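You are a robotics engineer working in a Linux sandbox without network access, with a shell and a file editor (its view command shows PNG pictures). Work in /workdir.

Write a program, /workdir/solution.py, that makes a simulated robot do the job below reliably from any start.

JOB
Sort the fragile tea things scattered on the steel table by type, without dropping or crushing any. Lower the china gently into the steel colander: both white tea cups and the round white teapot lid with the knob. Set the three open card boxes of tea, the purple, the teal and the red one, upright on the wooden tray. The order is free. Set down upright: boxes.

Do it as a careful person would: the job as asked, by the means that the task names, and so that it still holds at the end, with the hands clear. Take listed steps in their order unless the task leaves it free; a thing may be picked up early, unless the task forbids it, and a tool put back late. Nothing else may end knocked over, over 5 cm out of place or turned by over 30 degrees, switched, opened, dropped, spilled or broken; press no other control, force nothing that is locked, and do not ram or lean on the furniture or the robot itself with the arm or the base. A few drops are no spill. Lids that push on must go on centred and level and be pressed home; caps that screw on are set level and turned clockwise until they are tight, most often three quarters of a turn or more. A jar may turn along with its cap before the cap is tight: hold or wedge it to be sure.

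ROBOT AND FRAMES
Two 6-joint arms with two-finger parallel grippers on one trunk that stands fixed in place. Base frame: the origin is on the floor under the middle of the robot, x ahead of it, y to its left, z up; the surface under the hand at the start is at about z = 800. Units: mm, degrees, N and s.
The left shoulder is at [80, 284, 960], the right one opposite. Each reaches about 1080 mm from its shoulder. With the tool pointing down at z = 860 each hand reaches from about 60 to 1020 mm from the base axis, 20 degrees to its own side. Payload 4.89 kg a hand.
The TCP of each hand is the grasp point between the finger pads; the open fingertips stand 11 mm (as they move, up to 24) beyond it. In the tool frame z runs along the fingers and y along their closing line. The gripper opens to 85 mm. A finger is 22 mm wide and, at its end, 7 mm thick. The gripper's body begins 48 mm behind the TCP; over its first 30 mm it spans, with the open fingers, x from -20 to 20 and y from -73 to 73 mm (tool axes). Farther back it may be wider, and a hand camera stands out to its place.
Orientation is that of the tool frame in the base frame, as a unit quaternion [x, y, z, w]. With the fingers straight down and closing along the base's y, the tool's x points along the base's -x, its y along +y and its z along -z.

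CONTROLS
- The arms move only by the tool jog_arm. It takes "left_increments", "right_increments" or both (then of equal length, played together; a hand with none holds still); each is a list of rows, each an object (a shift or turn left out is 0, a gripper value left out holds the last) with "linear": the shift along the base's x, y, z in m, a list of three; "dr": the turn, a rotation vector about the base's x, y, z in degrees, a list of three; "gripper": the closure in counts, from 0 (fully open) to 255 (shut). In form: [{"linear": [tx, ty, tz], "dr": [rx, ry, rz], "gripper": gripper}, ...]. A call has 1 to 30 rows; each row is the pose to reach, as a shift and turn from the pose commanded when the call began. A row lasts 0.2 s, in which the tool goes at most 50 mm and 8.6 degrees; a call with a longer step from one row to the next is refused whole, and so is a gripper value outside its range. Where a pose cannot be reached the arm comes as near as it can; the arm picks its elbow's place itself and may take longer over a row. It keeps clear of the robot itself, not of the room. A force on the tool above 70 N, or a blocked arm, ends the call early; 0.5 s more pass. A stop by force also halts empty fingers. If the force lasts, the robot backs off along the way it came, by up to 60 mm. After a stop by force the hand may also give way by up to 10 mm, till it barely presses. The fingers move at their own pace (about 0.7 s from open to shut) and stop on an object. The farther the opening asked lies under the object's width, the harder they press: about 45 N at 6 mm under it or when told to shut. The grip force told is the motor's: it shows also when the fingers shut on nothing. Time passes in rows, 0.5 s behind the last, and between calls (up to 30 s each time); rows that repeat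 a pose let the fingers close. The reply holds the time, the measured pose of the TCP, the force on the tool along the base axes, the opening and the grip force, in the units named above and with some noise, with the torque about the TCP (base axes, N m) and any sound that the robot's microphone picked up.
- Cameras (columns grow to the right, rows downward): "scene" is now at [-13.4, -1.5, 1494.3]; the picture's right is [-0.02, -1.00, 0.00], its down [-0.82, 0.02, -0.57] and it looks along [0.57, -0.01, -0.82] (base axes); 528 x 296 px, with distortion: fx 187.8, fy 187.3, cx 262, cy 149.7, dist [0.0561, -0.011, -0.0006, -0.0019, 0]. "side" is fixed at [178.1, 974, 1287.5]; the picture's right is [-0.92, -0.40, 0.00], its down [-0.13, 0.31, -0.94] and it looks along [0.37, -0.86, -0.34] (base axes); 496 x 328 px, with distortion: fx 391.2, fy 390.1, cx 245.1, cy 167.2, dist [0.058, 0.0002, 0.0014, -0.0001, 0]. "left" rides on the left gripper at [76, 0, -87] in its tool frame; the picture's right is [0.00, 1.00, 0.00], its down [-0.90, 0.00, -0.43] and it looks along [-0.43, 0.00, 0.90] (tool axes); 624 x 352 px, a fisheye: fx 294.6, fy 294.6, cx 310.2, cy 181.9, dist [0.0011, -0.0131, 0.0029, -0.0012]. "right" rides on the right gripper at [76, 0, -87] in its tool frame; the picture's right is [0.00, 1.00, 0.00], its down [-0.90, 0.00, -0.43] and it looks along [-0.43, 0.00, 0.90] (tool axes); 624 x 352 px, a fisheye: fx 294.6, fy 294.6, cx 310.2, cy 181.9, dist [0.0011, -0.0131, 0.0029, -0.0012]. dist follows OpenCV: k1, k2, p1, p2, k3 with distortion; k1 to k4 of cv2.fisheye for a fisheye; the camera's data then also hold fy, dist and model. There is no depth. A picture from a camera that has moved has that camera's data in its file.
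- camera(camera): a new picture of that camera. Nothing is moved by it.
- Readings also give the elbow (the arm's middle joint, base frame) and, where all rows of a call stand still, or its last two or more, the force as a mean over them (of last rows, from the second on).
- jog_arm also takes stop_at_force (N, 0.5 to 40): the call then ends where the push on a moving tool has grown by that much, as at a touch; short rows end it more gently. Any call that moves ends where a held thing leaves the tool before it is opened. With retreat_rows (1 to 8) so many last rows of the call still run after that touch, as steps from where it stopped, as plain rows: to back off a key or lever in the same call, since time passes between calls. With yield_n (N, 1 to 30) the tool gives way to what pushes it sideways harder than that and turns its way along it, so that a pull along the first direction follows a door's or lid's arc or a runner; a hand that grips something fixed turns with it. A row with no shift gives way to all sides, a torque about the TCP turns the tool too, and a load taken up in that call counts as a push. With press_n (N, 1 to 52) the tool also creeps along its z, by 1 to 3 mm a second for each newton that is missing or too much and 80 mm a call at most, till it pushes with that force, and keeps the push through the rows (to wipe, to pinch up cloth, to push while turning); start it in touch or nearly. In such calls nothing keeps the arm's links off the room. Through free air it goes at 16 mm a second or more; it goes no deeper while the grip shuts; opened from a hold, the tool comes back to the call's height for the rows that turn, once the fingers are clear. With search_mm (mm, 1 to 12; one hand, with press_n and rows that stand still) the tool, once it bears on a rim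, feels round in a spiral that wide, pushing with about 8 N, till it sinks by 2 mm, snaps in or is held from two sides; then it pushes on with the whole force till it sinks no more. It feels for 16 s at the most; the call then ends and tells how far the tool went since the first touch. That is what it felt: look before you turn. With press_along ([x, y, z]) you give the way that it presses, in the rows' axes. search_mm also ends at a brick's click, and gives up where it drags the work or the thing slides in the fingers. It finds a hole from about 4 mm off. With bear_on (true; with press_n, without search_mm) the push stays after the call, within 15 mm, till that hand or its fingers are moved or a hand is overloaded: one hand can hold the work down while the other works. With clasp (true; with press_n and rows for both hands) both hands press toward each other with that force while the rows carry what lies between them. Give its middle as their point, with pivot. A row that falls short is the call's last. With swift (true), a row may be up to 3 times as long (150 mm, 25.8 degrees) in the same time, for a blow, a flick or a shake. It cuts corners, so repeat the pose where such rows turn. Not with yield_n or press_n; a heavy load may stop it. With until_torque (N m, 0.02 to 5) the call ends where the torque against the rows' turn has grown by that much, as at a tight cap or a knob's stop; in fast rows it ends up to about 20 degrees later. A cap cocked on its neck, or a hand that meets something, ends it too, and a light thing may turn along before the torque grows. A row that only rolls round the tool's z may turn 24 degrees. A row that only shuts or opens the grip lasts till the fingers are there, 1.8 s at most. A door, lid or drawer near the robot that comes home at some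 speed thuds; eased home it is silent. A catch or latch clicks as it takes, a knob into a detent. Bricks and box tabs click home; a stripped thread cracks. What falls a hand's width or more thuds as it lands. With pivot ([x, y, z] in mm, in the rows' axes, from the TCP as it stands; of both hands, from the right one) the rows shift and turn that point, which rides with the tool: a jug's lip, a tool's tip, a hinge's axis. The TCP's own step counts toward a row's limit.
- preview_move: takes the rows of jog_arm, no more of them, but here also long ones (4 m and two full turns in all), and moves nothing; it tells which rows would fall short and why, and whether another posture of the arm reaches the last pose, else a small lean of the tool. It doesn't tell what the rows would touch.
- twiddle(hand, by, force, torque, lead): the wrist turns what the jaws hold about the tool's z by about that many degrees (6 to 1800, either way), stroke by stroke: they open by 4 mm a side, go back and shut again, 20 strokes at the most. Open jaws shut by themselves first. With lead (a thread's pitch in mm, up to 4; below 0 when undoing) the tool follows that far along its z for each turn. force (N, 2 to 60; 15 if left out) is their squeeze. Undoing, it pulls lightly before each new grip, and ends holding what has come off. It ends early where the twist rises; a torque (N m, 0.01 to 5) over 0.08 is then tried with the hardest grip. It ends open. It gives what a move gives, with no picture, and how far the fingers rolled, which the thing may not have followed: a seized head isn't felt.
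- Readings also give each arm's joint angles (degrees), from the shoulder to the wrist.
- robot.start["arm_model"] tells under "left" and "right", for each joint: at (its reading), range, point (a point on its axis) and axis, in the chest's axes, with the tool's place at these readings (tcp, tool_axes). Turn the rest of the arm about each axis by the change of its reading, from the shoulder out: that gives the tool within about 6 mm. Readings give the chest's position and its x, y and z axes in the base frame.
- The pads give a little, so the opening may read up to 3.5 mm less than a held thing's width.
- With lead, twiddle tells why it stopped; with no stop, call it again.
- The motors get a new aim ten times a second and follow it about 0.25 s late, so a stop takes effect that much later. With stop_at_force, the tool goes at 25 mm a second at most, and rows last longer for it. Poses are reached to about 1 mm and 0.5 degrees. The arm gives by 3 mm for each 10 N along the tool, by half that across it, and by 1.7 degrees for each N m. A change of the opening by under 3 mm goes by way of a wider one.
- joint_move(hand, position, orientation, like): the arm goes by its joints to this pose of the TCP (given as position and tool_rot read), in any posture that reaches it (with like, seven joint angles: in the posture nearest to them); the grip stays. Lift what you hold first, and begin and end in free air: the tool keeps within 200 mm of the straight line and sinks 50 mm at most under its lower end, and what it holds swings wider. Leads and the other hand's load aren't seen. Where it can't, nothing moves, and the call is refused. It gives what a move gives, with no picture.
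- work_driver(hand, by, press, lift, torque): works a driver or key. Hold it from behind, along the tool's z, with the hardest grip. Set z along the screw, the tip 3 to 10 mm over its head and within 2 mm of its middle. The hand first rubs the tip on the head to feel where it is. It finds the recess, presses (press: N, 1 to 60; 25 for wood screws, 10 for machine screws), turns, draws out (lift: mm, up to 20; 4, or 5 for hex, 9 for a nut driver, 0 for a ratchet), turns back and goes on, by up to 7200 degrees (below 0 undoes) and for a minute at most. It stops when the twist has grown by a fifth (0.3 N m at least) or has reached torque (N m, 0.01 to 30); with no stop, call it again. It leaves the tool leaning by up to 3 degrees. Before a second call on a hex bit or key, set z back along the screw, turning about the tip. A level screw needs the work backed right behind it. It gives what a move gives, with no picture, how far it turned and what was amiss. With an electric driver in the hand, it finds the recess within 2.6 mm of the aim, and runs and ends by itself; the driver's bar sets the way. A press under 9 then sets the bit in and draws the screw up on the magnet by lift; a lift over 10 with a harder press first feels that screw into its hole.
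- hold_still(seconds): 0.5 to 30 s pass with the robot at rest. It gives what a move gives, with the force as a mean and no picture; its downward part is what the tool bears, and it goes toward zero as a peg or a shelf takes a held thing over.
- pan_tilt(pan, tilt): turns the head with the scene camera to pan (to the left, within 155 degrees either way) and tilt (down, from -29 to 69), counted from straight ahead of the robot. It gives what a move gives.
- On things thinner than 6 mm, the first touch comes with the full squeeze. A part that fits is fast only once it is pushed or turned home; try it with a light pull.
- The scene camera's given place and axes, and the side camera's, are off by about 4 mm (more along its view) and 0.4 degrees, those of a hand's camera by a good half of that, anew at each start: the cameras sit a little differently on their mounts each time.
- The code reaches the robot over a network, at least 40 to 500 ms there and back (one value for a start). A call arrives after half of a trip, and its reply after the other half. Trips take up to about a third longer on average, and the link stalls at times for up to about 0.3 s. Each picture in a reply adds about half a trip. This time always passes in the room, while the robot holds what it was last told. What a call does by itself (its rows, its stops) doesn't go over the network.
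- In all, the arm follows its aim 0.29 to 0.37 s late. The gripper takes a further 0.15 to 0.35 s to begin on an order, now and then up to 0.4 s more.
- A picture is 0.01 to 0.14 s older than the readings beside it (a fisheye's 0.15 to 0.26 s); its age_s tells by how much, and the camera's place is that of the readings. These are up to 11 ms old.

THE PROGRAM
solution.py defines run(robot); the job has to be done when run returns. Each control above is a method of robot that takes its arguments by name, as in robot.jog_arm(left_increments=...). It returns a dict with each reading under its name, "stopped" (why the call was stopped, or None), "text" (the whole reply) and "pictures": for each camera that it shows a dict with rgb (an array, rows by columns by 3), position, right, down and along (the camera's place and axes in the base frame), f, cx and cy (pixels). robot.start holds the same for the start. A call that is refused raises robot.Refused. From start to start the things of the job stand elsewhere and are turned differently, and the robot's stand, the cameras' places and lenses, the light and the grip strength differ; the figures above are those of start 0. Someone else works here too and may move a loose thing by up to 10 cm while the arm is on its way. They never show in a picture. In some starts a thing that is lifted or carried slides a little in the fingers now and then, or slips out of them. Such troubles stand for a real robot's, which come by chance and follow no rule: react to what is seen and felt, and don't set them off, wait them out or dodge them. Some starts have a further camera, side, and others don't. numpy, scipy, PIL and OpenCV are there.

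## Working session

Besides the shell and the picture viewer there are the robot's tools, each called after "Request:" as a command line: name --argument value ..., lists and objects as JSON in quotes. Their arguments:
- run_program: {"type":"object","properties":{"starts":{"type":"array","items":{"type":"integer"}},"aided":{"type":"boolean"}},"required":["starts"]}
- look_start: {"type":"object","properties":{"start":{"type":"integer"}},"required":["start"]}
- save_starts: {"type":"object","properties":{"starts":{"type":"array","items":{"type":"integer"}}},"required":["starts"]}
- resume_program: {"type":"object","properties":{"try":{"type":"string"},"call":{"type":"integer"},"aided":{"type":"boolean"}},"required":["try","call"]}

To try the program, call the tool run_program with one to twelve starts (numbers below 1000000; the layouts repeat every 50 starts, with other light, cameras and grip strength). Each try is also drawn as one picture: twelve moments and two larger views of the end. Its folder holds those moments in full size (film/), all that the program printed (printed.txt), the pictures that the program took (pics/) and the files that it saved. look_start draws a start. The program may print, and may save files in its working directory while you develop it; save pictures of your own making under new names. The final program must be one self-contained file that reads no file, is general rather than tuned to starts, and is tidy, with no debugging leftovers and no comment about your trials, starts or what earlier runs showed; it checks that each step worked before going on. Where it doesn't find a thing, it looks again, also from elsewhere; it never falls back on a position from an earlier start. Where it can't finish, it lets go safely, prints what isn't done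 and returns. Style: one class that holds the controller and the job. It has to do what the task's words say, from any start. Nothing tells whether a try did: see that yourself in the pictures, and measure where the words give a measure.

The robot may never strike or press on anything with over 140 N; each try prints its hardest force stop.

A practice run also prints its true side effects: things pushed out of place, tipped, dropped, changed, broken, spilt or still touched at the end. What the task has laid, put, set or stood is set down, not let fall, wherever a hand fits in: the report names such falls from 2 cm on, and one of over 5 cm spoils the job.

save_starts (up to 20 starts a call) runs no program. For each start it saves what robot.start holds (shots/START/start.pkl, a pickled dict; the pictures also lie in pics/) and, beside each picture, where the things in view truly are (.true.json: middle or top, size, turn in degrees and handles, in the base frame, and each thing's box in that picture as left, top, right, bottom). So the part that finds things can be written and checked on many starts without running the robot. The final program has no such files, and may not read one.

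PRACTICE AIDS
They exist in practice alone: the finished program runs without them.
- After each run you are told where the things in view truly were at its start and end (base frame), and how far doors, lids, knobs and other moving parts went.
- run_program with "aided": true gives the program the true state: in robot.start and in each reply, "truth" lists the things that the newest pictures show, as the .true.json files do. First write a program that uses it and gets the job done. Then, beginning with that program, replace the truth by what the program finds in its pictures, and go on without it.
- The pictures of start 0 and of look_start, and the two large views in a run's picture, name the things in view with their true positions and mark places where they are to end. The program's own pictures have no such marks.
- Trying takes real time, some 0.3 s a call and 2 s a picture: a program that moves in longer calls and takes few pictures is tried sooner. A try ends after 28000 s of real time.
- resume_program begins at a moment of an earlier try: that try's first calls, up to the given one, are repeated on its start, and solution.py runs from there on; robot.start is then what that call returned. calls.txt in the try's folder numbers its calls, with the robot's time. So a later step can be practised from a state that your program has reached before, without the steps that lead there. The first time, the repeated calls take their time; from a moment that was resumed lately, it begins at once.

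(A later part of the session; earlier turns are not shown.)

View /tmp/again.png

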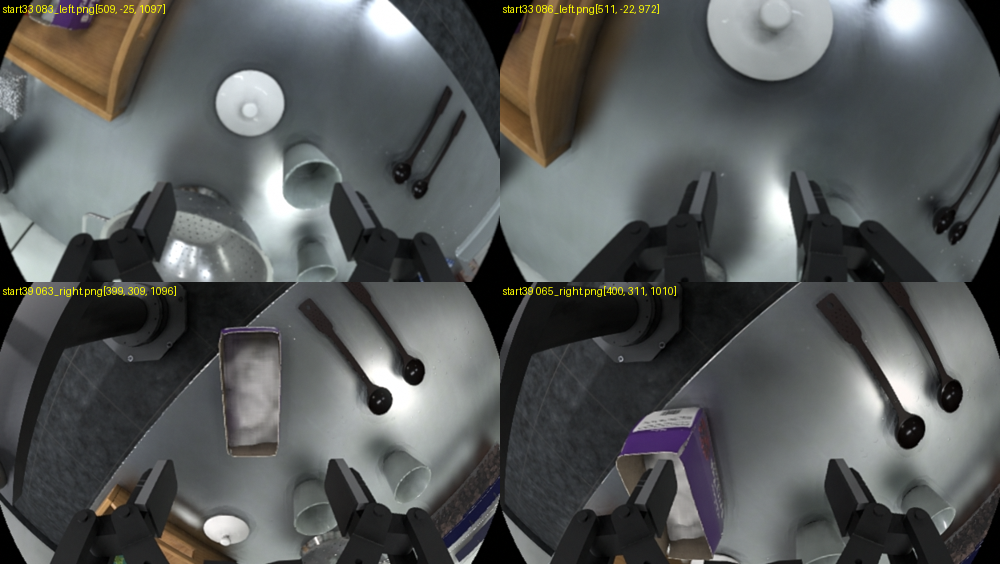

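Request:
run_program --starts '[40,41,42,43,44,45,46,47,48,49]'

```text
start 40: the program ran to its end; ended at 350 s after 120 calls; force stops 0; side effects: none; picture: runs/017_start40/film.png
truly, at the start (base frame, mm): tea box middle [458.0, 235.0, 839.0], turned -174.0 degrees; wooden tray middle [520.0, -320.0, 831.0], turned -90.0 degrees; tea box middle [821.0, -197.0, 839.0], turned -148.0 degrees; tea box middle [466.0, 17.0, 839.0], turned 141.0 degrees; tea cup middle [627.0, 560.0, 835.0], turned -14.0 degrees; colander middle [830.0, 64.0, 862.0], turned -5.0 degrees; tea cup middle [599.0, 214.0, 835.0], turned -39.0 degrees; teapot lid middle [604.0, -8.0, 820.0], turned -170.0 degrees; measuring spoon middle [470.0, 328.0, 803.0], turned 0.0 degrees; measuring spoon middle [473.0, 399.0, 803.0], turned 0.0 degrees
truly, at the end (base frame, mm): tea box middle [516.0, -328.0, 848.0], turned 180.0 degrees; wooden tray middle [520.0, -320.0, 831.0], turned -90.0 degrees; tea box middle [514.0, -449.0, 848.0], turned -180.0 degrees; tea box middle [513.0, -207.0, 848.0], turned 180.0 degrees; tea cup middle [873.0, 73.0, 867.0], turned -43.0 degrees; colander middle [830.0, 63.0, 862.0], turned -5.0 degrees; tea cup middle [803.0, 102.0, 862.0], turned 81.0 degrees; teapot lid middle [821.0, 45.0, 842.0], turned -171.0 degrees; measuring spoon middle [470.0, 328.0, 803.0], turned 0.0 degrees; measuring spoon middle [473.0, 399.0, 803.0], turned 0.0 degrees
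truly, parts that move: front handle of the herb box turns from 0 (shut) to 95 (open) degrees: 0 at the start, 0 to 0 on the way, 0 at the end; front handle of the second large storage box turns from 0 (shut) to 95 (open) degrees: 0 at the start, 0 to 0 on the way, 0 at the end; front handle of the first large storage box turns from 0 (shut) to 95 (open) degrees: 0 at the start, 0 to 0 on the way, 0 at the end; kettle lid turns from 0 (shut) to 82 (open) degrees: -0 at the start, -0 to -0 on the way, -0 at the end; kettle switch turns from 0 (shut) to 14 (open) degrees: 0 at the start, 0 to 0 on the way, 0 at the end; kitchen scale tare button slides from 0 (shut) to 2 (open) mm: -0 at the start, -0 to -0 on the way, -0 at the end
All the tea things are sorted.

start 41: the program ran to its end; ended at 370 s after 120 calls; force stops 0; side effects: none; picture: runs/017_start41/film.png
truly, at the start (base frame, mm): tea box middle [541.0, 133.0, 839.0], turned 107.0 degrees; wooden tray middle [620.0, -370.0, 831.0], turned -90.0 degrees; tea box middle [906.0, -238.0, 839.0], turned -156.0 degrees; tea box middle [559.0, -47.0, 839.0], turned 108.0 degrees; tea cup middle [873.0, 300.0, 835.0], turned 70.0 degrees; colander middle [890.0, 30.0, 862.0], turned -90.0 degrees; tea cup middle [689.0, 157.0, 835.0], turned -41.0 degrees; teapot lid middle [688.0, -19.0, 820.0], turned -116.0 degrees; measuring spoon middle [570.0, 278.0, 803.0], turned 0.0 degrees; measuring spoon middle [573.0, 349.0, 803.0], turned 0.0 degrees
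truly, at the end (base frame, mm): tea box middle [619.0, -388.0, 848.0], turned -180.0 degrees; wooden tray middle [620.0, -370.0, 831.0], turned -90.0 degrees; tea box middle [614.0, -268.0, 848.0], turned -178.0 degrees; tea box middle [622.0, -506.0, 848.0], turned 180.0 degrees; tea cup middle [865.0, 68.0, 862.0], turned 85.0 degrees; colander middle [890.0, 30.0, 862.0], turned -90.0 degrees; tea cup middle [934.0, 38.0, 867.0], turned -163.0 degrees; teapot lid middle [882.0, 11.0, 842.0], turned -146.0 degrees; measuring spoon middle [570.0, 278.0, 803.0], turned 0.0 degrees; measuring spoon middle [573.0, 349.0, 803.0], turned 0.0 degrees
truly, parts that move: front handle of the second large storage box turns from 0 (shut) to 95 (open) degrees: 0 at the start, 0 to 0 on the way, 0 at the end; front handle of the herb box turns from 0 (shut) to 95 (open) degrees: 0 at the start, 0 to 0 on the way, 0 at the end; front handle of the first large storage box turns from 0 (shut) to 95 (open) degrees: 0 at the start, 0 to 0 on the way, 0 at the end; kettle switch turns from 0 (shut) to 14 (open) degrees: 0 at the start, 0 to 0 on the way, 0 at the end; kitchen scale tare button slides from 0 (shut) to 2 (open) mm: -0 at the start, -0 to -0 on the way, -0 at the end; kettle lid turns from 0 (shut) to 82 (open) degrees: -0 at the start, -0 to -0 on the way, -0 at the end
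All the tea things are sorted.

start 42: the program ran to its end; ended at 355 s after 115 calls; force stops 0; side effects: none; picture: runs/017_start42/film.png
truly, at the start (base frame, mm): tea box middle [488.0, 220.0, 839.0], turned 102.0 degrees; wooden tray middle [531.0, -341.0, 831.0], turned -92.0 degrees; tea box middle [779.0, -213.0, 839.0], turned -90.0 degrees; tea box middle [484.0, 32.0, 839.0], turned -72.0 degrees; tea cup middle [854.0, 410.0, 835.0], turned -104.0 degrees; colander middle [869.0, 82.0, 862.0], turned -10.0 degrees; tea cup middle [641.0, 174.0, 835.0], turned -103.0 degrees; teapot lid middle [612.0, -38.0, 820.0], turned 180.0 degrees; measuring spoon middle [523.0, 399.0, 803.0], turned 0.0 degrees; measuring spoon middle [520.0, 328.0, 803.0], turned 0.0 degrees; rock sugar tub middle [800.0, -360.0, 835.0], turned -87.0 degrees; front handle of the herb box middle [965.0, 429.0, 897.0], turned to 0.0 degrees (shut 0.0, open 95.0)
truly, at the end (base frame, mm): tea box middle [521.0, -356.0, 848.0], turned 178.0 degrees; wooden tray middle [531.0, -341.0, 831.0], turned -92.0 degrees; tea box middle [525.0, -237.0, 848.0], turned -2.0 degrees; tea box middle [517.0, -477.0, 848.0], turned -2.0 degrees; tea cup middle [833.0, 109.0, 868.0], turned -105.0 degrees; colander middle [869.0, 82.0, 862.0], turned -10.0 degrees; tea cup middle [912.0, 93.0, 866.0], turned -103.0 degrees; teapot lid middle [862.0, 62.0, 842.0], turned -132.0 degrees; measuring spoon middle [520.0, 328.0, 803.0], turned 0.0 degrees; measuring spoon middle [523.0, 399.0, 803.0], turned 0.0 degrees
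truly, parts that move: front handle of the herb box turns from 0 (shut) to 95 (open) degrees: 0 at the start, 0 to 0 on the way, 0 at the end; front handle of the second large storage box turns from 0 (shut) to 95 (open) degrees: 0 at the start, 0 to 0 on the way, 0 at the end; front handle of the first large storage box turns from 0 (shut) to 95 (open) degrees: 0 at the start, 0 to 0 on the way, 0 at the end; kettle lid turns from 0 (shut) to 82 (open) degrees: -0 at the start, -0 to -0 on the way, -0 at the end; kitchen scale tare button slides from 0 (shut) to 2 (open) mm: -0 at the start, -0 to -0 on the way, -0 at the end; kettle switch turns from 0 (shut) to 14 (open) degrees: 0 at the start, 0 to 0 on the way, 0 at the end
All the tea things are sorted.

start 43: the program ran to its end; ended at 359 s after 117 calls; force stops 0; side effects: none; picture: runs/017_start43/film.png
truly, at the start (base frame, mm): tea box middle [530.0, 150.0, 839.0], turned -90.0 degrees; wooden tray middle [620.0, -370.0, 831.0], turned -90.0 degrees; tea box middle [914.0, -248.0, 839.0], turned 114.0 degrees; tea box middle [504.0, -44.0, 839.0], turned -94.0 degrees; tea cup middle [917.0, 329.0, 835.0], turned 130.0 degrees; colander middle [939.0, 5.0, 862.0], turned -180.0 degrees; tea cup middle [619.0, 61.0, 835.0], turned -84.0 degrees; teapot lid middle [731.0, -66.0, 820.0], turned -178.0 degrees; measuring spoon middle [570.0, 278.0, 803.0], turned 0.0 degrees; measuring spoon middle [573.0, 349.0, 803.0], turned 0.0 degrees
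truly, at the end (base frame, mm): tea box middle [615.0, -377.0, 848.0], turned 0.0 degrees; wooden tray middle [620.0, -370.0, 831.0], turned -90.0 degrees; tea box middle [613.0, -497.0, 848.0], turned -180.0 degrees; tea box middle [612.0, -247.0, 848.0], turned -180.0 degrees; tea cup middle [894.0, 3.0, 867.0], turned 120.0 degrees; colander middle [939.0, 5.0, 862.0], turned -180.0 degrees; tea cup middle [945.0, 49.0, 862.0], turned -119.0 degrees; teapot lid middle [951.0, -12.0, 842.0], turned 173.0 degrees; measuring spoon middle [570.0, 278.0, 803.0], turned 0.0 degrees; measuring spoon middle [573.0, 349.0, 803.0], turned 0.0 degrees
truly, parts that move: front handle of the herb box turns from 0 (shut) to 95 (open) degrees: 0 at the start, 0 to 0 on the way, 0 at the end; front handle of the second large storage box turns from 0 (shut) to 95 (open) degrees: 0 at the start, 0 to 0 on the way, 0 at the end; front handle of the first large storage box turns from 0 (shut) to 95 (open) degrees: 0 at the start, 0 to 0 on the way, 0 at the end; kettle lid turns from 0 (shut) to 82 (open) degrees: -0 at the start, -0 to -0 on the way, -0 at the end; kettle switch turns from 0 (shut) to 14 (open) degrees: 0 at the start, 0 to 0 on the way, 0 at the end; kitchen scale tare button slides from 0 (shut) to 2 (open) mm: -0 at the start, -0 to -0 on the way, -0 at the end
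All the tea things are sorted.

start 44: the program ran to its end; ended at 327 s after 118 calls; force stops 0; side effects: none; picture: runs/017_start44/film.png
truly, at the start (base frame, mm): tea box middle [473.0, 216.0, 839.0], turned 177.0 degrees; wooden tray middle [570.0, -270.0, 831.0], turned -90.0 degrees; tea box middle [877.0, -121.0, 839.0], turned 53.0 degrees; tea box middle [461.0, 61.0, 839.0], turned 52.0 degrees; tea cup middle [851.0, 437.0, 835.0], turned -161.0 degrees; colander middle [828.0, 130.0, 862.0], turned -87.0 degrees; tea cup middle [715.0, 380.0, 835.0], turned 90.0 degrees; teapot lid middle [619.0, 30.0, 820.0], turned 94.0 degrees; measuring spoon middle [520.0, 378.0, 803.0], turned 0.0 degrees; measuring spoon middle [523.0, 449.0, 803.0], turned 0.0 degrees
truly, at the end (base frame, mm): tea box middle [568.0, -405.0, 848.0], turned -180.0 degrees; wooden tray middle [570.0, -270.0, 831.0], turned -90.0 degrees; tea box middle [564.0, -284.0, 848.0], turned 0.0 degrees; tea box middle [563.0, -165.0, 848.0], turned 0.0 degrees; tea cup middle [798.0, 164.0, 868.0], turned -160.0 degrees; colander middle [828.0, 130.0, 862.0], turned -87.0 degrees; tea cup middle [872.0, 142.0, 862.0], turned 90.0 degrees; teapot lid middle [819.0, 111.0, 842.0], turned 104.0 degrees; measuring spoon middle [520.0, 378.0, 803.0], turned 0.0 degrees; measuring spoon middle [523.0, 449.0, 803.0], turned 0.0 degrees
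truly, parts that move: front handle of the herb box turns from 0 (shut) to 95 (open) degrees: 0 at the start, 0 to 0 on the way, 0 at the end; kettle lid turns from 0 (shut) to 82 (open) degrees: -0 at the start, -0 to -0 on the way, -0 at the end; front handle of the second large storage box turns from 0 (shut) to 95 (open) degrees: 0 at the start, 0 to 0 on the way, 0 at the end; front handle of the first large storage box turns from 0 (shut) to 95 (open) degrees: 0 at the start, 0 to 0 on the way, 0 at the end; kettle switch turns from 0 (shut) to 14 (open) degrees: 0 at the start, 0 to 0 on the way, 0 at the end; kitchen scale tare button slides from 0 (shut) to 2 (open) mm: -0 at the start, -0 to -0 on the way, -0 at the end
All the tea things are sorted.

start 45: the program ran to its end; ended at 354 s after 118 calls; force stops 0; side effects: none; picture: runs/017_start45/film.png
truly, at the start (base frame, mm): tea box middle [452.0, 253.0, 839.0], turned 88.0 degrees; wooden tray middle [570.0, -270.0, 831.0], turned -90.0 degrees; tea box middle [870.0, -157.0, 839.0], turned -66.0 degrees; tea box middle [480.0, 70.0, 839.0], turned -90.0 degrees; tea cup middle [752.0, 469.0, 835.0], turned 99.0 degrees; colander middle [840.0, 130.0, 862.0], turned -90.0 degrees; tea cup middle [599.0, 194.0, 835.0], turned -39.0 degrees; teapot lid middle [603.0, 36.0, 820.0], turned 171.0 degrees; measuring spoon middle [519.0, 378.0, 803.0], turned 0.0 degrees; measuring spoon middle [522.0, 449.0, 803.0], turned 0.0 degrees
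truly, at the end (base frame, mm): tea box middle [564.0, -280.0, 848.0], turned 0.0 degrees; wooden tray middle [570.0, -270.0, 831.0], turned -90.0 degrees; tea box middle [566.0, -157.0, 848.0], turned 1.0 degrees; tea box middle [572.0, -407.0, 848.0], turned -179.0 degrees; tea cup middle [879.0, 149.0, 862.0], turned 107.0 degrees; colander middle [840.0, 130.0, 862.0], turned -90.0 degrees; tea cup middle [814.0, 168.0, 862.0], turned 80.0 degrees; teapot lid middle [833.0, 111.0, 842.0], turned -170.0 degrees; measuring spoon middle [519.0, 378.0, 803.0], turned 0.0 degrees; measuring spoon middle [522.0, 449.0, 803.0], turned 0.0 degrees
truly, parts that move: front handle of the herb box turns from 0 (shut) to 95 (open) degrees: 0 at the start, 0 to 0 on the way, 0 at the end; kettle lid turns from 0 (shut) to 82 (open) degrees: -0 at the start, -0 to -0 on the way, -0 at the end; front handle of the second large storage box turns from 0 (shut) to 95 (open) degrees: 0 at the start, 0 to 0 on the way, 0 at the end; front handle of the first large storage box turns from 0 (shut) to 95 (open) degrees: 0 at the start, 0 to 0 on the way, 0 at the end; kettle switch turns from 0 (shut) to 14 (open) degrees: 0 at the start, 0 to 0 on the way, 0 at the end; kitchen scale tare button slides from 0 (shut) to 2 (open) mm: -0 at the start, -0 to -0 on the way, -0 at the end
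All the tea things are sorted.

start 46: the program ran to its end; ended at 362 s after 121 calls; force stops 0; side effects: none; picture: runs/017_start46/film.png
truly, at the start (base frame, mm): tea box middle [416.0, 156.0, 839.0], turned 2.0 degrees; wooden tray middle [485.0, -428.0, 831.0], turned 86.0 degrees; tea box middle [829.0, -187.0, 839.0], turned -18.0 degrees; tea box middle [470.0, -115.0, 839.0], turned -2.0 degrees; tea cup middle [632.0, 582.0, 835.0], turned -3.0 degrees; colander middle [790.0, 80.0, 862.0], turned -90.0 degrees; tea cup middle [578.0, 187.0, 835.0], turned 100.0 degrees; teapot lid middle [542.0, 33.0, 820.0], turned 8.0 degrees; measuring spoon middle [470.0, 328.0, 803.0], turned 0.0 degrees; measuring spoon middle [473.0, 399.0, 803.0], turned 0.0 degrees; rock sugar tub middle [750.0, -360.0, 835.0], turned -87.0 degrees
truly, at the end (base frame, mm): tea box middle [468.0, -440.0, 848.0], turned -3.0 degrees; wooden tray middle [485.0, -428.0, 831.0], turned 86.0 degrees; tea box middle [472.0, -560.0, 848.0], turned -3.0 degrees; tea box middle [481.0, -319.0, 848.0], turned -3.0 degrees; tea cup middle [760.0, 115.0, 869.0], turned -6.0 degrees; colander middle [790.0, 80.0, 862.0], turned -90.0 degrees; tea cup middle [834.0, 84.0, 866.0], turned 101.0 degrees; teapot lid middle [778.0, 63.0, 842.0], turned 7.0 degrees; measuring spoon middle [470.0, 328.0, 803.0], turned 0.0 degrees; measuring spoon middle [473.0, 399.0, 803.0], turned 0.0 degrees
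truly, parts that move: front handle of the herb box turns from 0 (shut) to 95 (open) degrees: 0 at the start, 0 to 0 on the way, 0 at the end; front handle of the second large storage box turns from 0 (shut) to 95 (open) degrees: 0 at the start, 0 to 0 on the way, 0 at the end; front handle of the first large storage box turns from 0 (shut) to 95 (open) degrees: 0 at the start, 0 to 0 on the way, 0 at the end; kettle lid turns from 0 (shut) to 82 (open) degrees: -0 at the start, -0 to -0 on the way, -0 at the end; kettle switch turns from 0 (shut) to 14 (open) degrees: 0 at the start, 0 to 0 on the way, 0 at the end; kitchen scale tare button slides from 0 (shut) to 2 (open) mm: -0 at the start, -0 to -0 on the way, -0 at the end
All the tea things are sorted.

start 47: the program ran to its end; ended at 352 s after 120 calls; force stops 0; side effects: none; picture: runs/017_start47/film.png
truly, at the start (base frame, mm): tea box middle [480.0, 150.0, 839.0], turned -90.0 degrees; wooden tray middle [570.0, -370.0, 831.0], turned -90.0 degrees; tea box middle [794.0, -239.0, 839.0], turned -71.0 degrees; tea box middle [431.0, -26.0, 839.0], turned 94.0 degrees; tea cup middle [771.0, 550.0, 835.0], turned -22.0 degrees; colander middle [847.0, 56.0, 862.0], turned -180.0 degrees; tea cup middle [575.0, 189.0, 835.0], turned -65.0 degrees; teapot lid middle [581.0, 38.0, 820.0], turned -1.0 degrees; measuring spoon middle [520.0, 278.0, 803.0], turned 0.0 degrees
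truly, at the end (base frame, mm): tea box middle [560.0, -385.0, 848.0], turned 0.0 degrees; wooden tray middle [570.0, -370.0, 831.0], turned -90.0 degrees; tea box middle [566.0, -501.0, 848.0], turned 0.0 degrees; tea box middle [561.0, -263.0, 848.0], turned 180.0 degrees; tea cup middle [814.0, 87.0, 867.0], turned -27.0 degrees; colander middle [847.0, 56.0, 862.0], turned -180.0 degrees; tea cup middle [891.0, 65.0, 867.0], turned -65.0 degrees; teapot lid middle [839.0, 37.0, 842.0], turned 79.0 degrees; measuring spoon middle [520.0, 278.0, 803.0], turned 0.0 degrees; measuring spoon middle [523.0, 349.0, 803.0], turned 0.0 degrees
truly, parts that move: front handle of the second large storage box turns from 0 (shut) to 95 (open) degrees: 0 at the start, 0 to 0 on the way, 0 at the end; front handle of the herb box turns from 0 (shut) to 95 (open) degrees: 0 at the start, 0 to 0 on the way, 0 at the end; front handle of the first large storage box turns from 0 (shut) to 95 (open) degrees: 0 at the start, 0 to 0 on the way, 0 at the end; kettle lid turns from 0 (shut) to 82 (open) degrees: -0 at the start, -0 to -0 on the way, -0 at the end; kettle switch turns from 0 (shut) to 14 (open) degrees: 0 at the start, 0 to 0 on the way, 0 at the end; kitchen scale tare button slides from 0 (shut) to 2 (open) mm: -0 at the start, -0 to -0 on the way, -0 at the end
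All the tea things are sorted.

start 48: the program ran to its end; ended at 343 s after 118 calls; force stops 0; side effects: none; picture: runs/017_start48/film.png
truly, at the start (base frame, mm): tea box middle [517.0, 227.0, 839.0], turned 176.0 degrees; wooden tray middle [610.0, -308.0, 831.0], turned 91.0 degrees; tea box middle [887.0, -177.0, 839.0], turned 73.0 degrees; tea box middle [526.0, 77.0, 839.0], turned -100.0 degrees; tea cup middle [651.0, 481.0, 835.0], turned 174.0 degrees; colander middle [927.0, 55.0, 862.0], turned 180.0 degrees; tea cup middle [684.0, 168.0, 835.0], turned -178.0 degrees; teapot lid middle [673.0, 60.0, 820.0], turned 23.0 degrees; measuring spoon middle [572.0, 399.0, 803.0], turned 0.0 degrees; measuring spoon middle [569.0, 328.0, 803.0], turned 0.0 degrees
truly, at the end (base frame, mm): tea box middle [607.0, -315.0, 848.0], turned -179.0 degrees; wooden tray middle [610.0, -308.0, 831.0], turned 91.0 degrees; tea box middle [611.0, -433.0, 848.0], turned 2.0 degrees; tea box middle [610.0, -194.0, 848.0], turned -179.0 degrees; tea cup middle [969.0, 70.0, 862.0], turned 51.0 degrees; colander middle [927.0, 55.0, 862.0], turned 180.0 degrees; tea cup middle [905.0, 94.0, 867.0], turned 1.0 degrees; teapot lid middle [918.0, 36.0, 842.0], turned 42.0 degrees; measuring spoon middle [569.0, 328.0, 803.0], turned 0.0 degrees; measuring spoon middle [572.0, 399.0, 803.0], turned 0.0 degrees
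truly, parts that move: front handle of the herb box turns from 0 (shut) to 95 (open) degrees: 0 at the start, 0 to 0 on the way, 0 at the end; front handle of the second large storage box turns from 0 (shut) to 95 (open) degrees: 0 at the start, 0 to 0 on the way, 0 at the end; front handle of the first large storage box turns from 0 (shut) to 95 (open) degrees: 0 at the start, 0 to 0 on the way, 0 at the end; kettle lid turns from 0 (shut) to 82 (open) degrees: -0 at the start, -0 to -0 on the way, -0 at the end; kettle switch turns from 0 (shut) to 14 (open) degrees: 0 at the start, 0 to 0 on the way, 0 at the end; kitchen scale tare button slides from 0 (shut) to 2 (open) mm: -0 at the start, -0 to -0 on the way, -0 at the end
All the tea things are sorted.

start 49: the program ran to its end; ended at 325 s after 116 calls; force stops 0; side effects: none; picture: runs/017_start49/film.png
truly, at the start (base frame, mm): tea box middle [490.0, 191.0, 839.0], turned 13.0 degrees; wooden tray middle [570.0, -370.0, 831.0], turned -90.0 degrees; tea box middle [818.0, -233.0, 839.0], turned 83.0 degrees; tea box middle [520.0, -10.0, 839.0], turned -92.0 degrees; tea cup middle [838.0, 379.0, 835.0], turned 12.0 degrees; colander middle [840.0, 30.0, 862.0], turned -90.0 degrees; tea cup middle [635.0, 134.0, 835.0], turned -141.0 degrees; teapot lid middle [626.0, -21.0, 820.0], turned 111.0 degrees; measuring spoon middle [520.0, 278.0, 803.0], turned 0.0 degrees
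truly, at the end (base frame, mm): tea box middle [563.0, -250.0, 848.0], turned 1.0 degrees; wooden tray middle [570.0, -370.0, 831.0], turned -90.0 degrees; tea box middle [566.0, -502.0, 848.0], turned 0.0 degrees; tea box middle [565.0, -369.0, 848.0], turned 180.0 degrees; tea cup middle [818.0, 70.0, 862.0], turned 133.0 degrees; colander middle [840.0, 30.0, 862.0], turned -90.0 degrees; tea cup middle [884.0, 38.0, 866.0], turned -141.0 degrees; teapot lid middle [830.0, 11.0, 842.0], turned 139.0 degrees; measuring spoon middle [520.0, 278.0, 803.0], turned 0.0 degrees; measuring spoon middle [523.0, 349.0, 803.0], turned 0.0 degrees
truly, parts that move: front handle of the second large storage box turns from 0 (shut) to 95 (open) degrees: 0 at the start, 0 to 0 on the way, 0 at the end; front handle of the herb box turns from 0 (shut) to 95 (open) degrees: 0 at the start, 0 to 0 on the way, 0 at the end; front handle of the first large storage box turns from 0 (shut) to 95 (open) degrees: 0 at the start, 0 to 0 on the way, 0 at the end; kettle lid turns from 0 (shut) to 82 (open) degrees: -0 at the start, -0 to -0 on the way, -0 at the end; kettle switch turns from 0 (shut) to 14 (open) degrees: 0 at the start, 0 to 0 on the way, 0 at the end; kitchen scale tare button slides from 0 (shut) to 2 (open) mm: -0 at the start, -0 to -0 on the way, -0 at the end
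All the tea things are sorted.
```

```bash
cd /workdir && md5sum solution.py dev/main.py && wc -l solution.py && ls runs | tail -40 && cat dev/ends.py && grep -n -i -E "truth|open\(|pickle|imwrite|start [0-9]|trial" solution.py
```

```text
f7d101adf68656995238cc990a13d104  solution.py
f7d101adf68656995238cc990a13d104  dev/main.py
800 solution.py
012_start109
012_start111
012_start112
012_start113
012_start114
012_start115
012_start116
013_start116
014_start106
014_start119
015_start20
015_start21
015_start22
015_start23
015_start24
015_start25
015_start26
015_start27
015_start28
015_start29
016_start30
016_start31
016_start32
016_start33
016_start34
016_start35
016_start36
016_start37
016_start38
016_start39
017_start40
017_start41
017_start42
017_start43
017_start44
017_start45
017_start46
017_start47
017_start48
017_start49
import sys,glob,os
from PIL import Image, ImageDraw
ds=sys.argv[2:]; W,H=520,210; im=Image.new('RGB',(W*3,H*((len(ds)+2)//3)))
for i,d in enumerate(ds):
    fs=sorted(glob.glob(d+'/pics/*.png'),key=lambda f:int(os.path.basename(f).split('_')[0]))[-8:]
    import json,numpy as np
    sys.path.insert(0,'/workdir/dev')
    def crop(f,p,w,h,size):
        j=json.load(open(f[:-4]+'.json')); a=np.array([j['right'],j['down'],j['along']])@(np.array(p)-j['position'])
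        r=np.hypot(*a[:2]); t=np.arctan2(r,a[2]); u=j['cx']+j['f']*t*a[0]/r; v=j['cy']+j['f']*t*a[1]/r
        return Image.open(f).convert('RGB').crop((int(u-w/2),int(v-h/2),int(u+w/2),int(v+h/2))).resize(size)
    L=[f for f in fs if 'left' in f]; R=[f for f in fs if 'right' in f]
    x,y=(i%3)*W,(i//3)*H
    im.paste(crop(L[2],(850,70,880),270,270,(210,210)),(x,y)); im.paste(crop(R[3],(570,-330,840),370,250,(305,210)),(x+210,y))
    ImageDraw.Draw(im).text((x+3,y+3),d[-7:],fill=(255,255,0))
im.save(sys.argv[1])
```

```bash
cd /workdir && python3 dev/ends.py /tmp/e30.png runs/016_* && python3 dev/ends.py /tmp/e40.png runs/017_* && for d in runs/015_* runs/016_* runs/017_*; do echo "$d: $(tr '\n' '|' < $d/printed.txt | cut -c1-300)"; done
```

```text
runs/015_start20: All the tea things are sorted.|
runs/015_start21: All the tea things are sorted.|
runs/015_start22: All the tea things are sorted.|
runs/015_start23: All the tea things are sorted.|
runs/015_start24: All the tea things are sorted.|
runs/015_start25: All the tea things are sorted.|
runs/015_start26: All the tea things are sorted.|
runs/015_start27: All the tea things are sorted.|
runs/015_start28: All the tea things are sorted.|
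runs/015_start29: All the tea things are sorted.|
runs/016_start30: All the tea things are sorted.|
runs/016_start31: All the tea things are sorted.|
runs/016_start32: All the tea things are sorted.|
runs/016_start33: Looking again: the lid is not seen where it was expected.|All the tea things are sorted.|
runs/016_start34: All the tea things are sorted.|
runs/016_start35: All the tea things are sorted.|
runs/016_start36: All the tea things are sorted.|
runs/016_start37: All the tea things are sorted.|
runs/016_start38: All the tea things are sorted.|
runs/016_start39: Looking again: the purple box is not seen where it was expected.|All the tea things are sorted.|
runs/017_start40: All the tea things are sorted.|
runs/017_start41: All the tea things are sorted.|
runs/017_start42: All the tea things are sorted.|
runs/017_start43: All the tea things are sorted.|
runs/017_start44: All the tea things are sorted.|
runs/017_start45: All the tea things are sorted.|
runs/017_start46: All the tea things are sorted.|
runs/017_start47: All the tea things are sorted.|
runs/017_start48: All the tea things are sorted.|
runs/017_start49: All the tea things are sorted.|
```

View /tmp/e30.png

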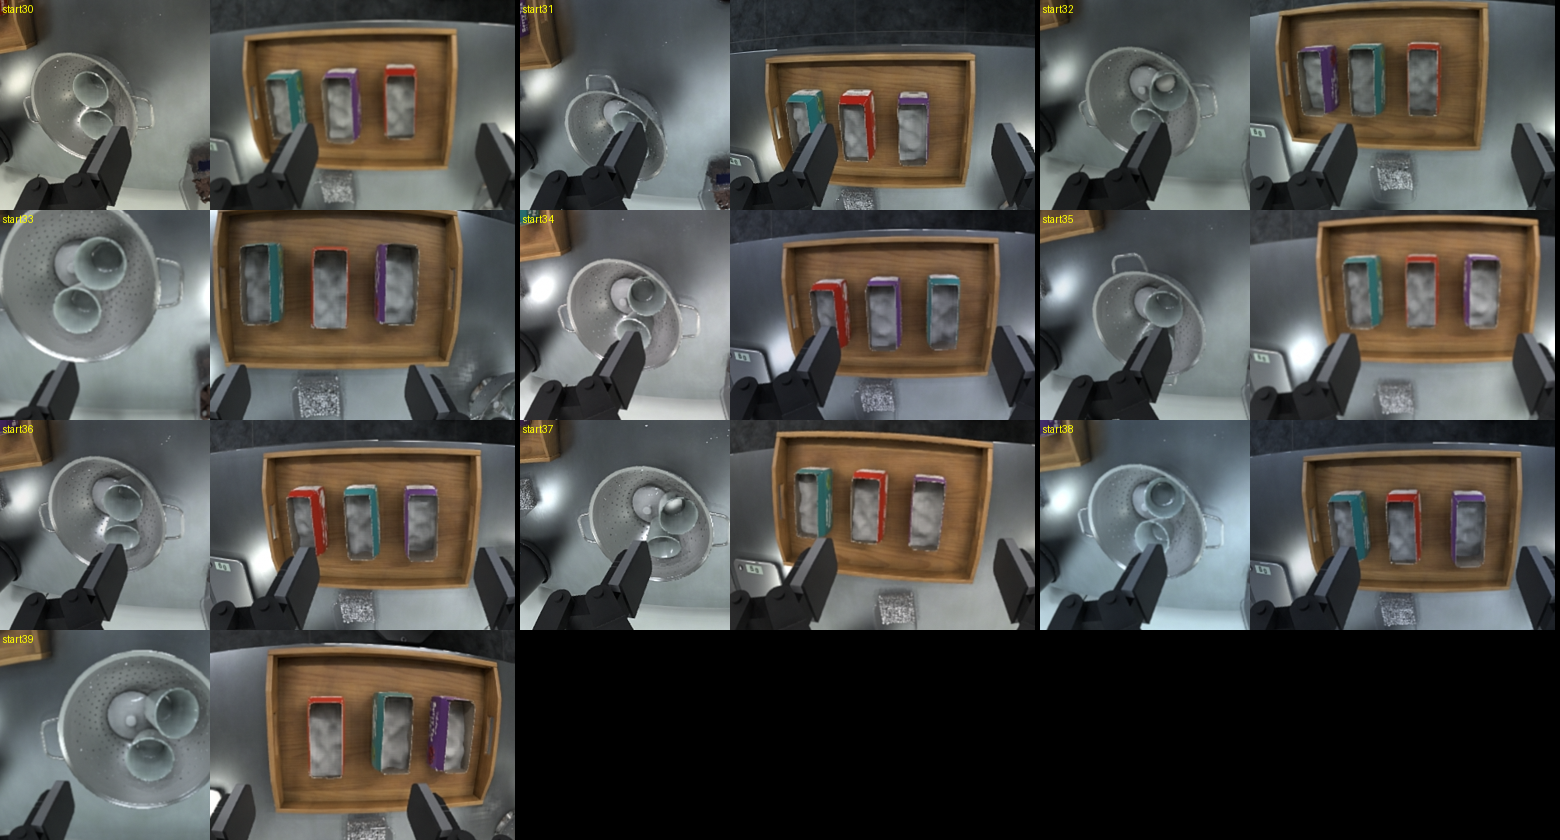

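View /tmp/e40.png

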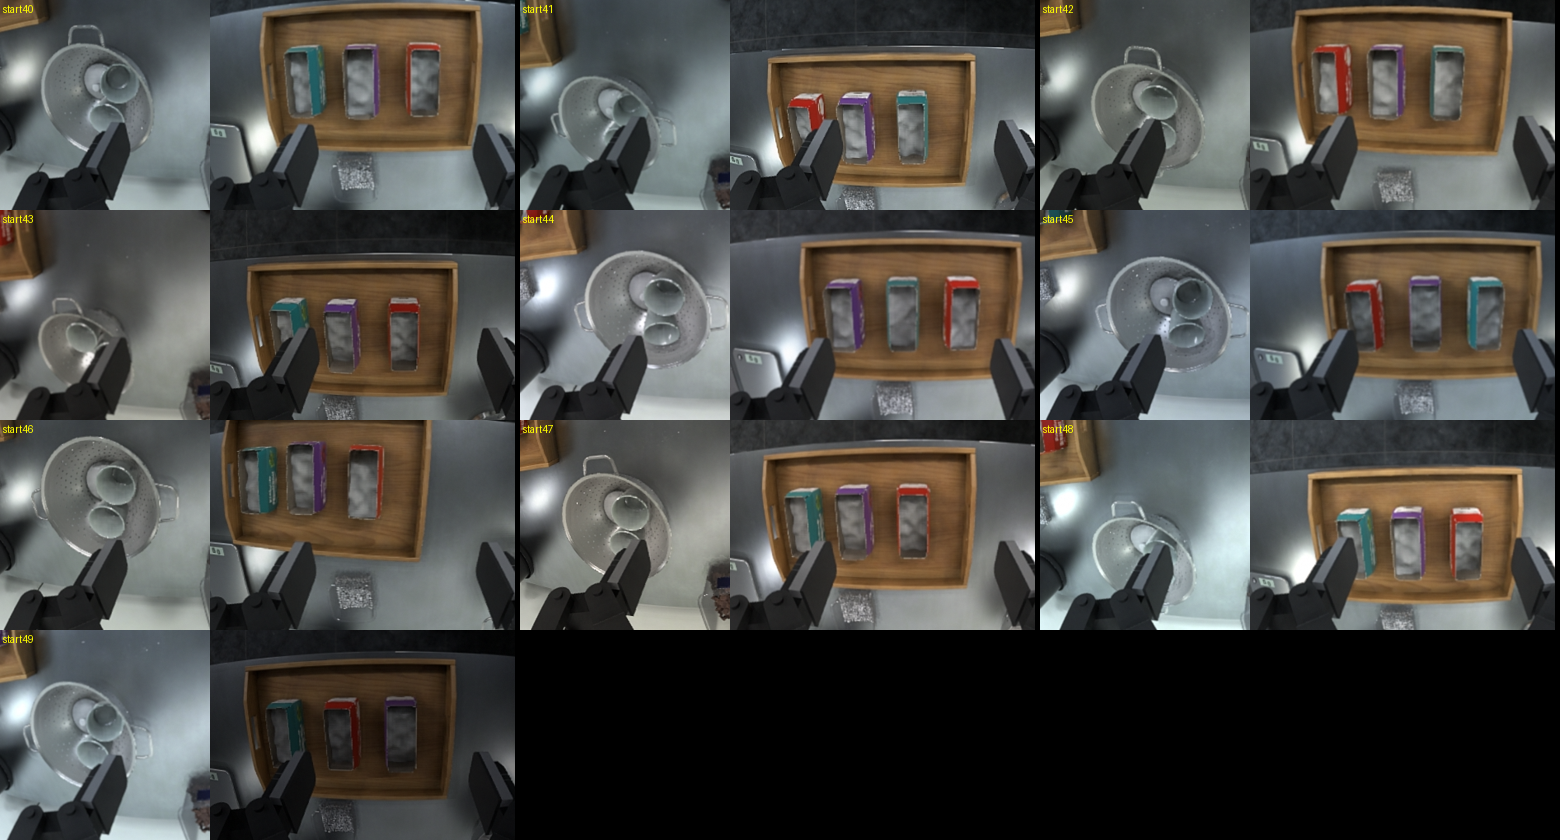

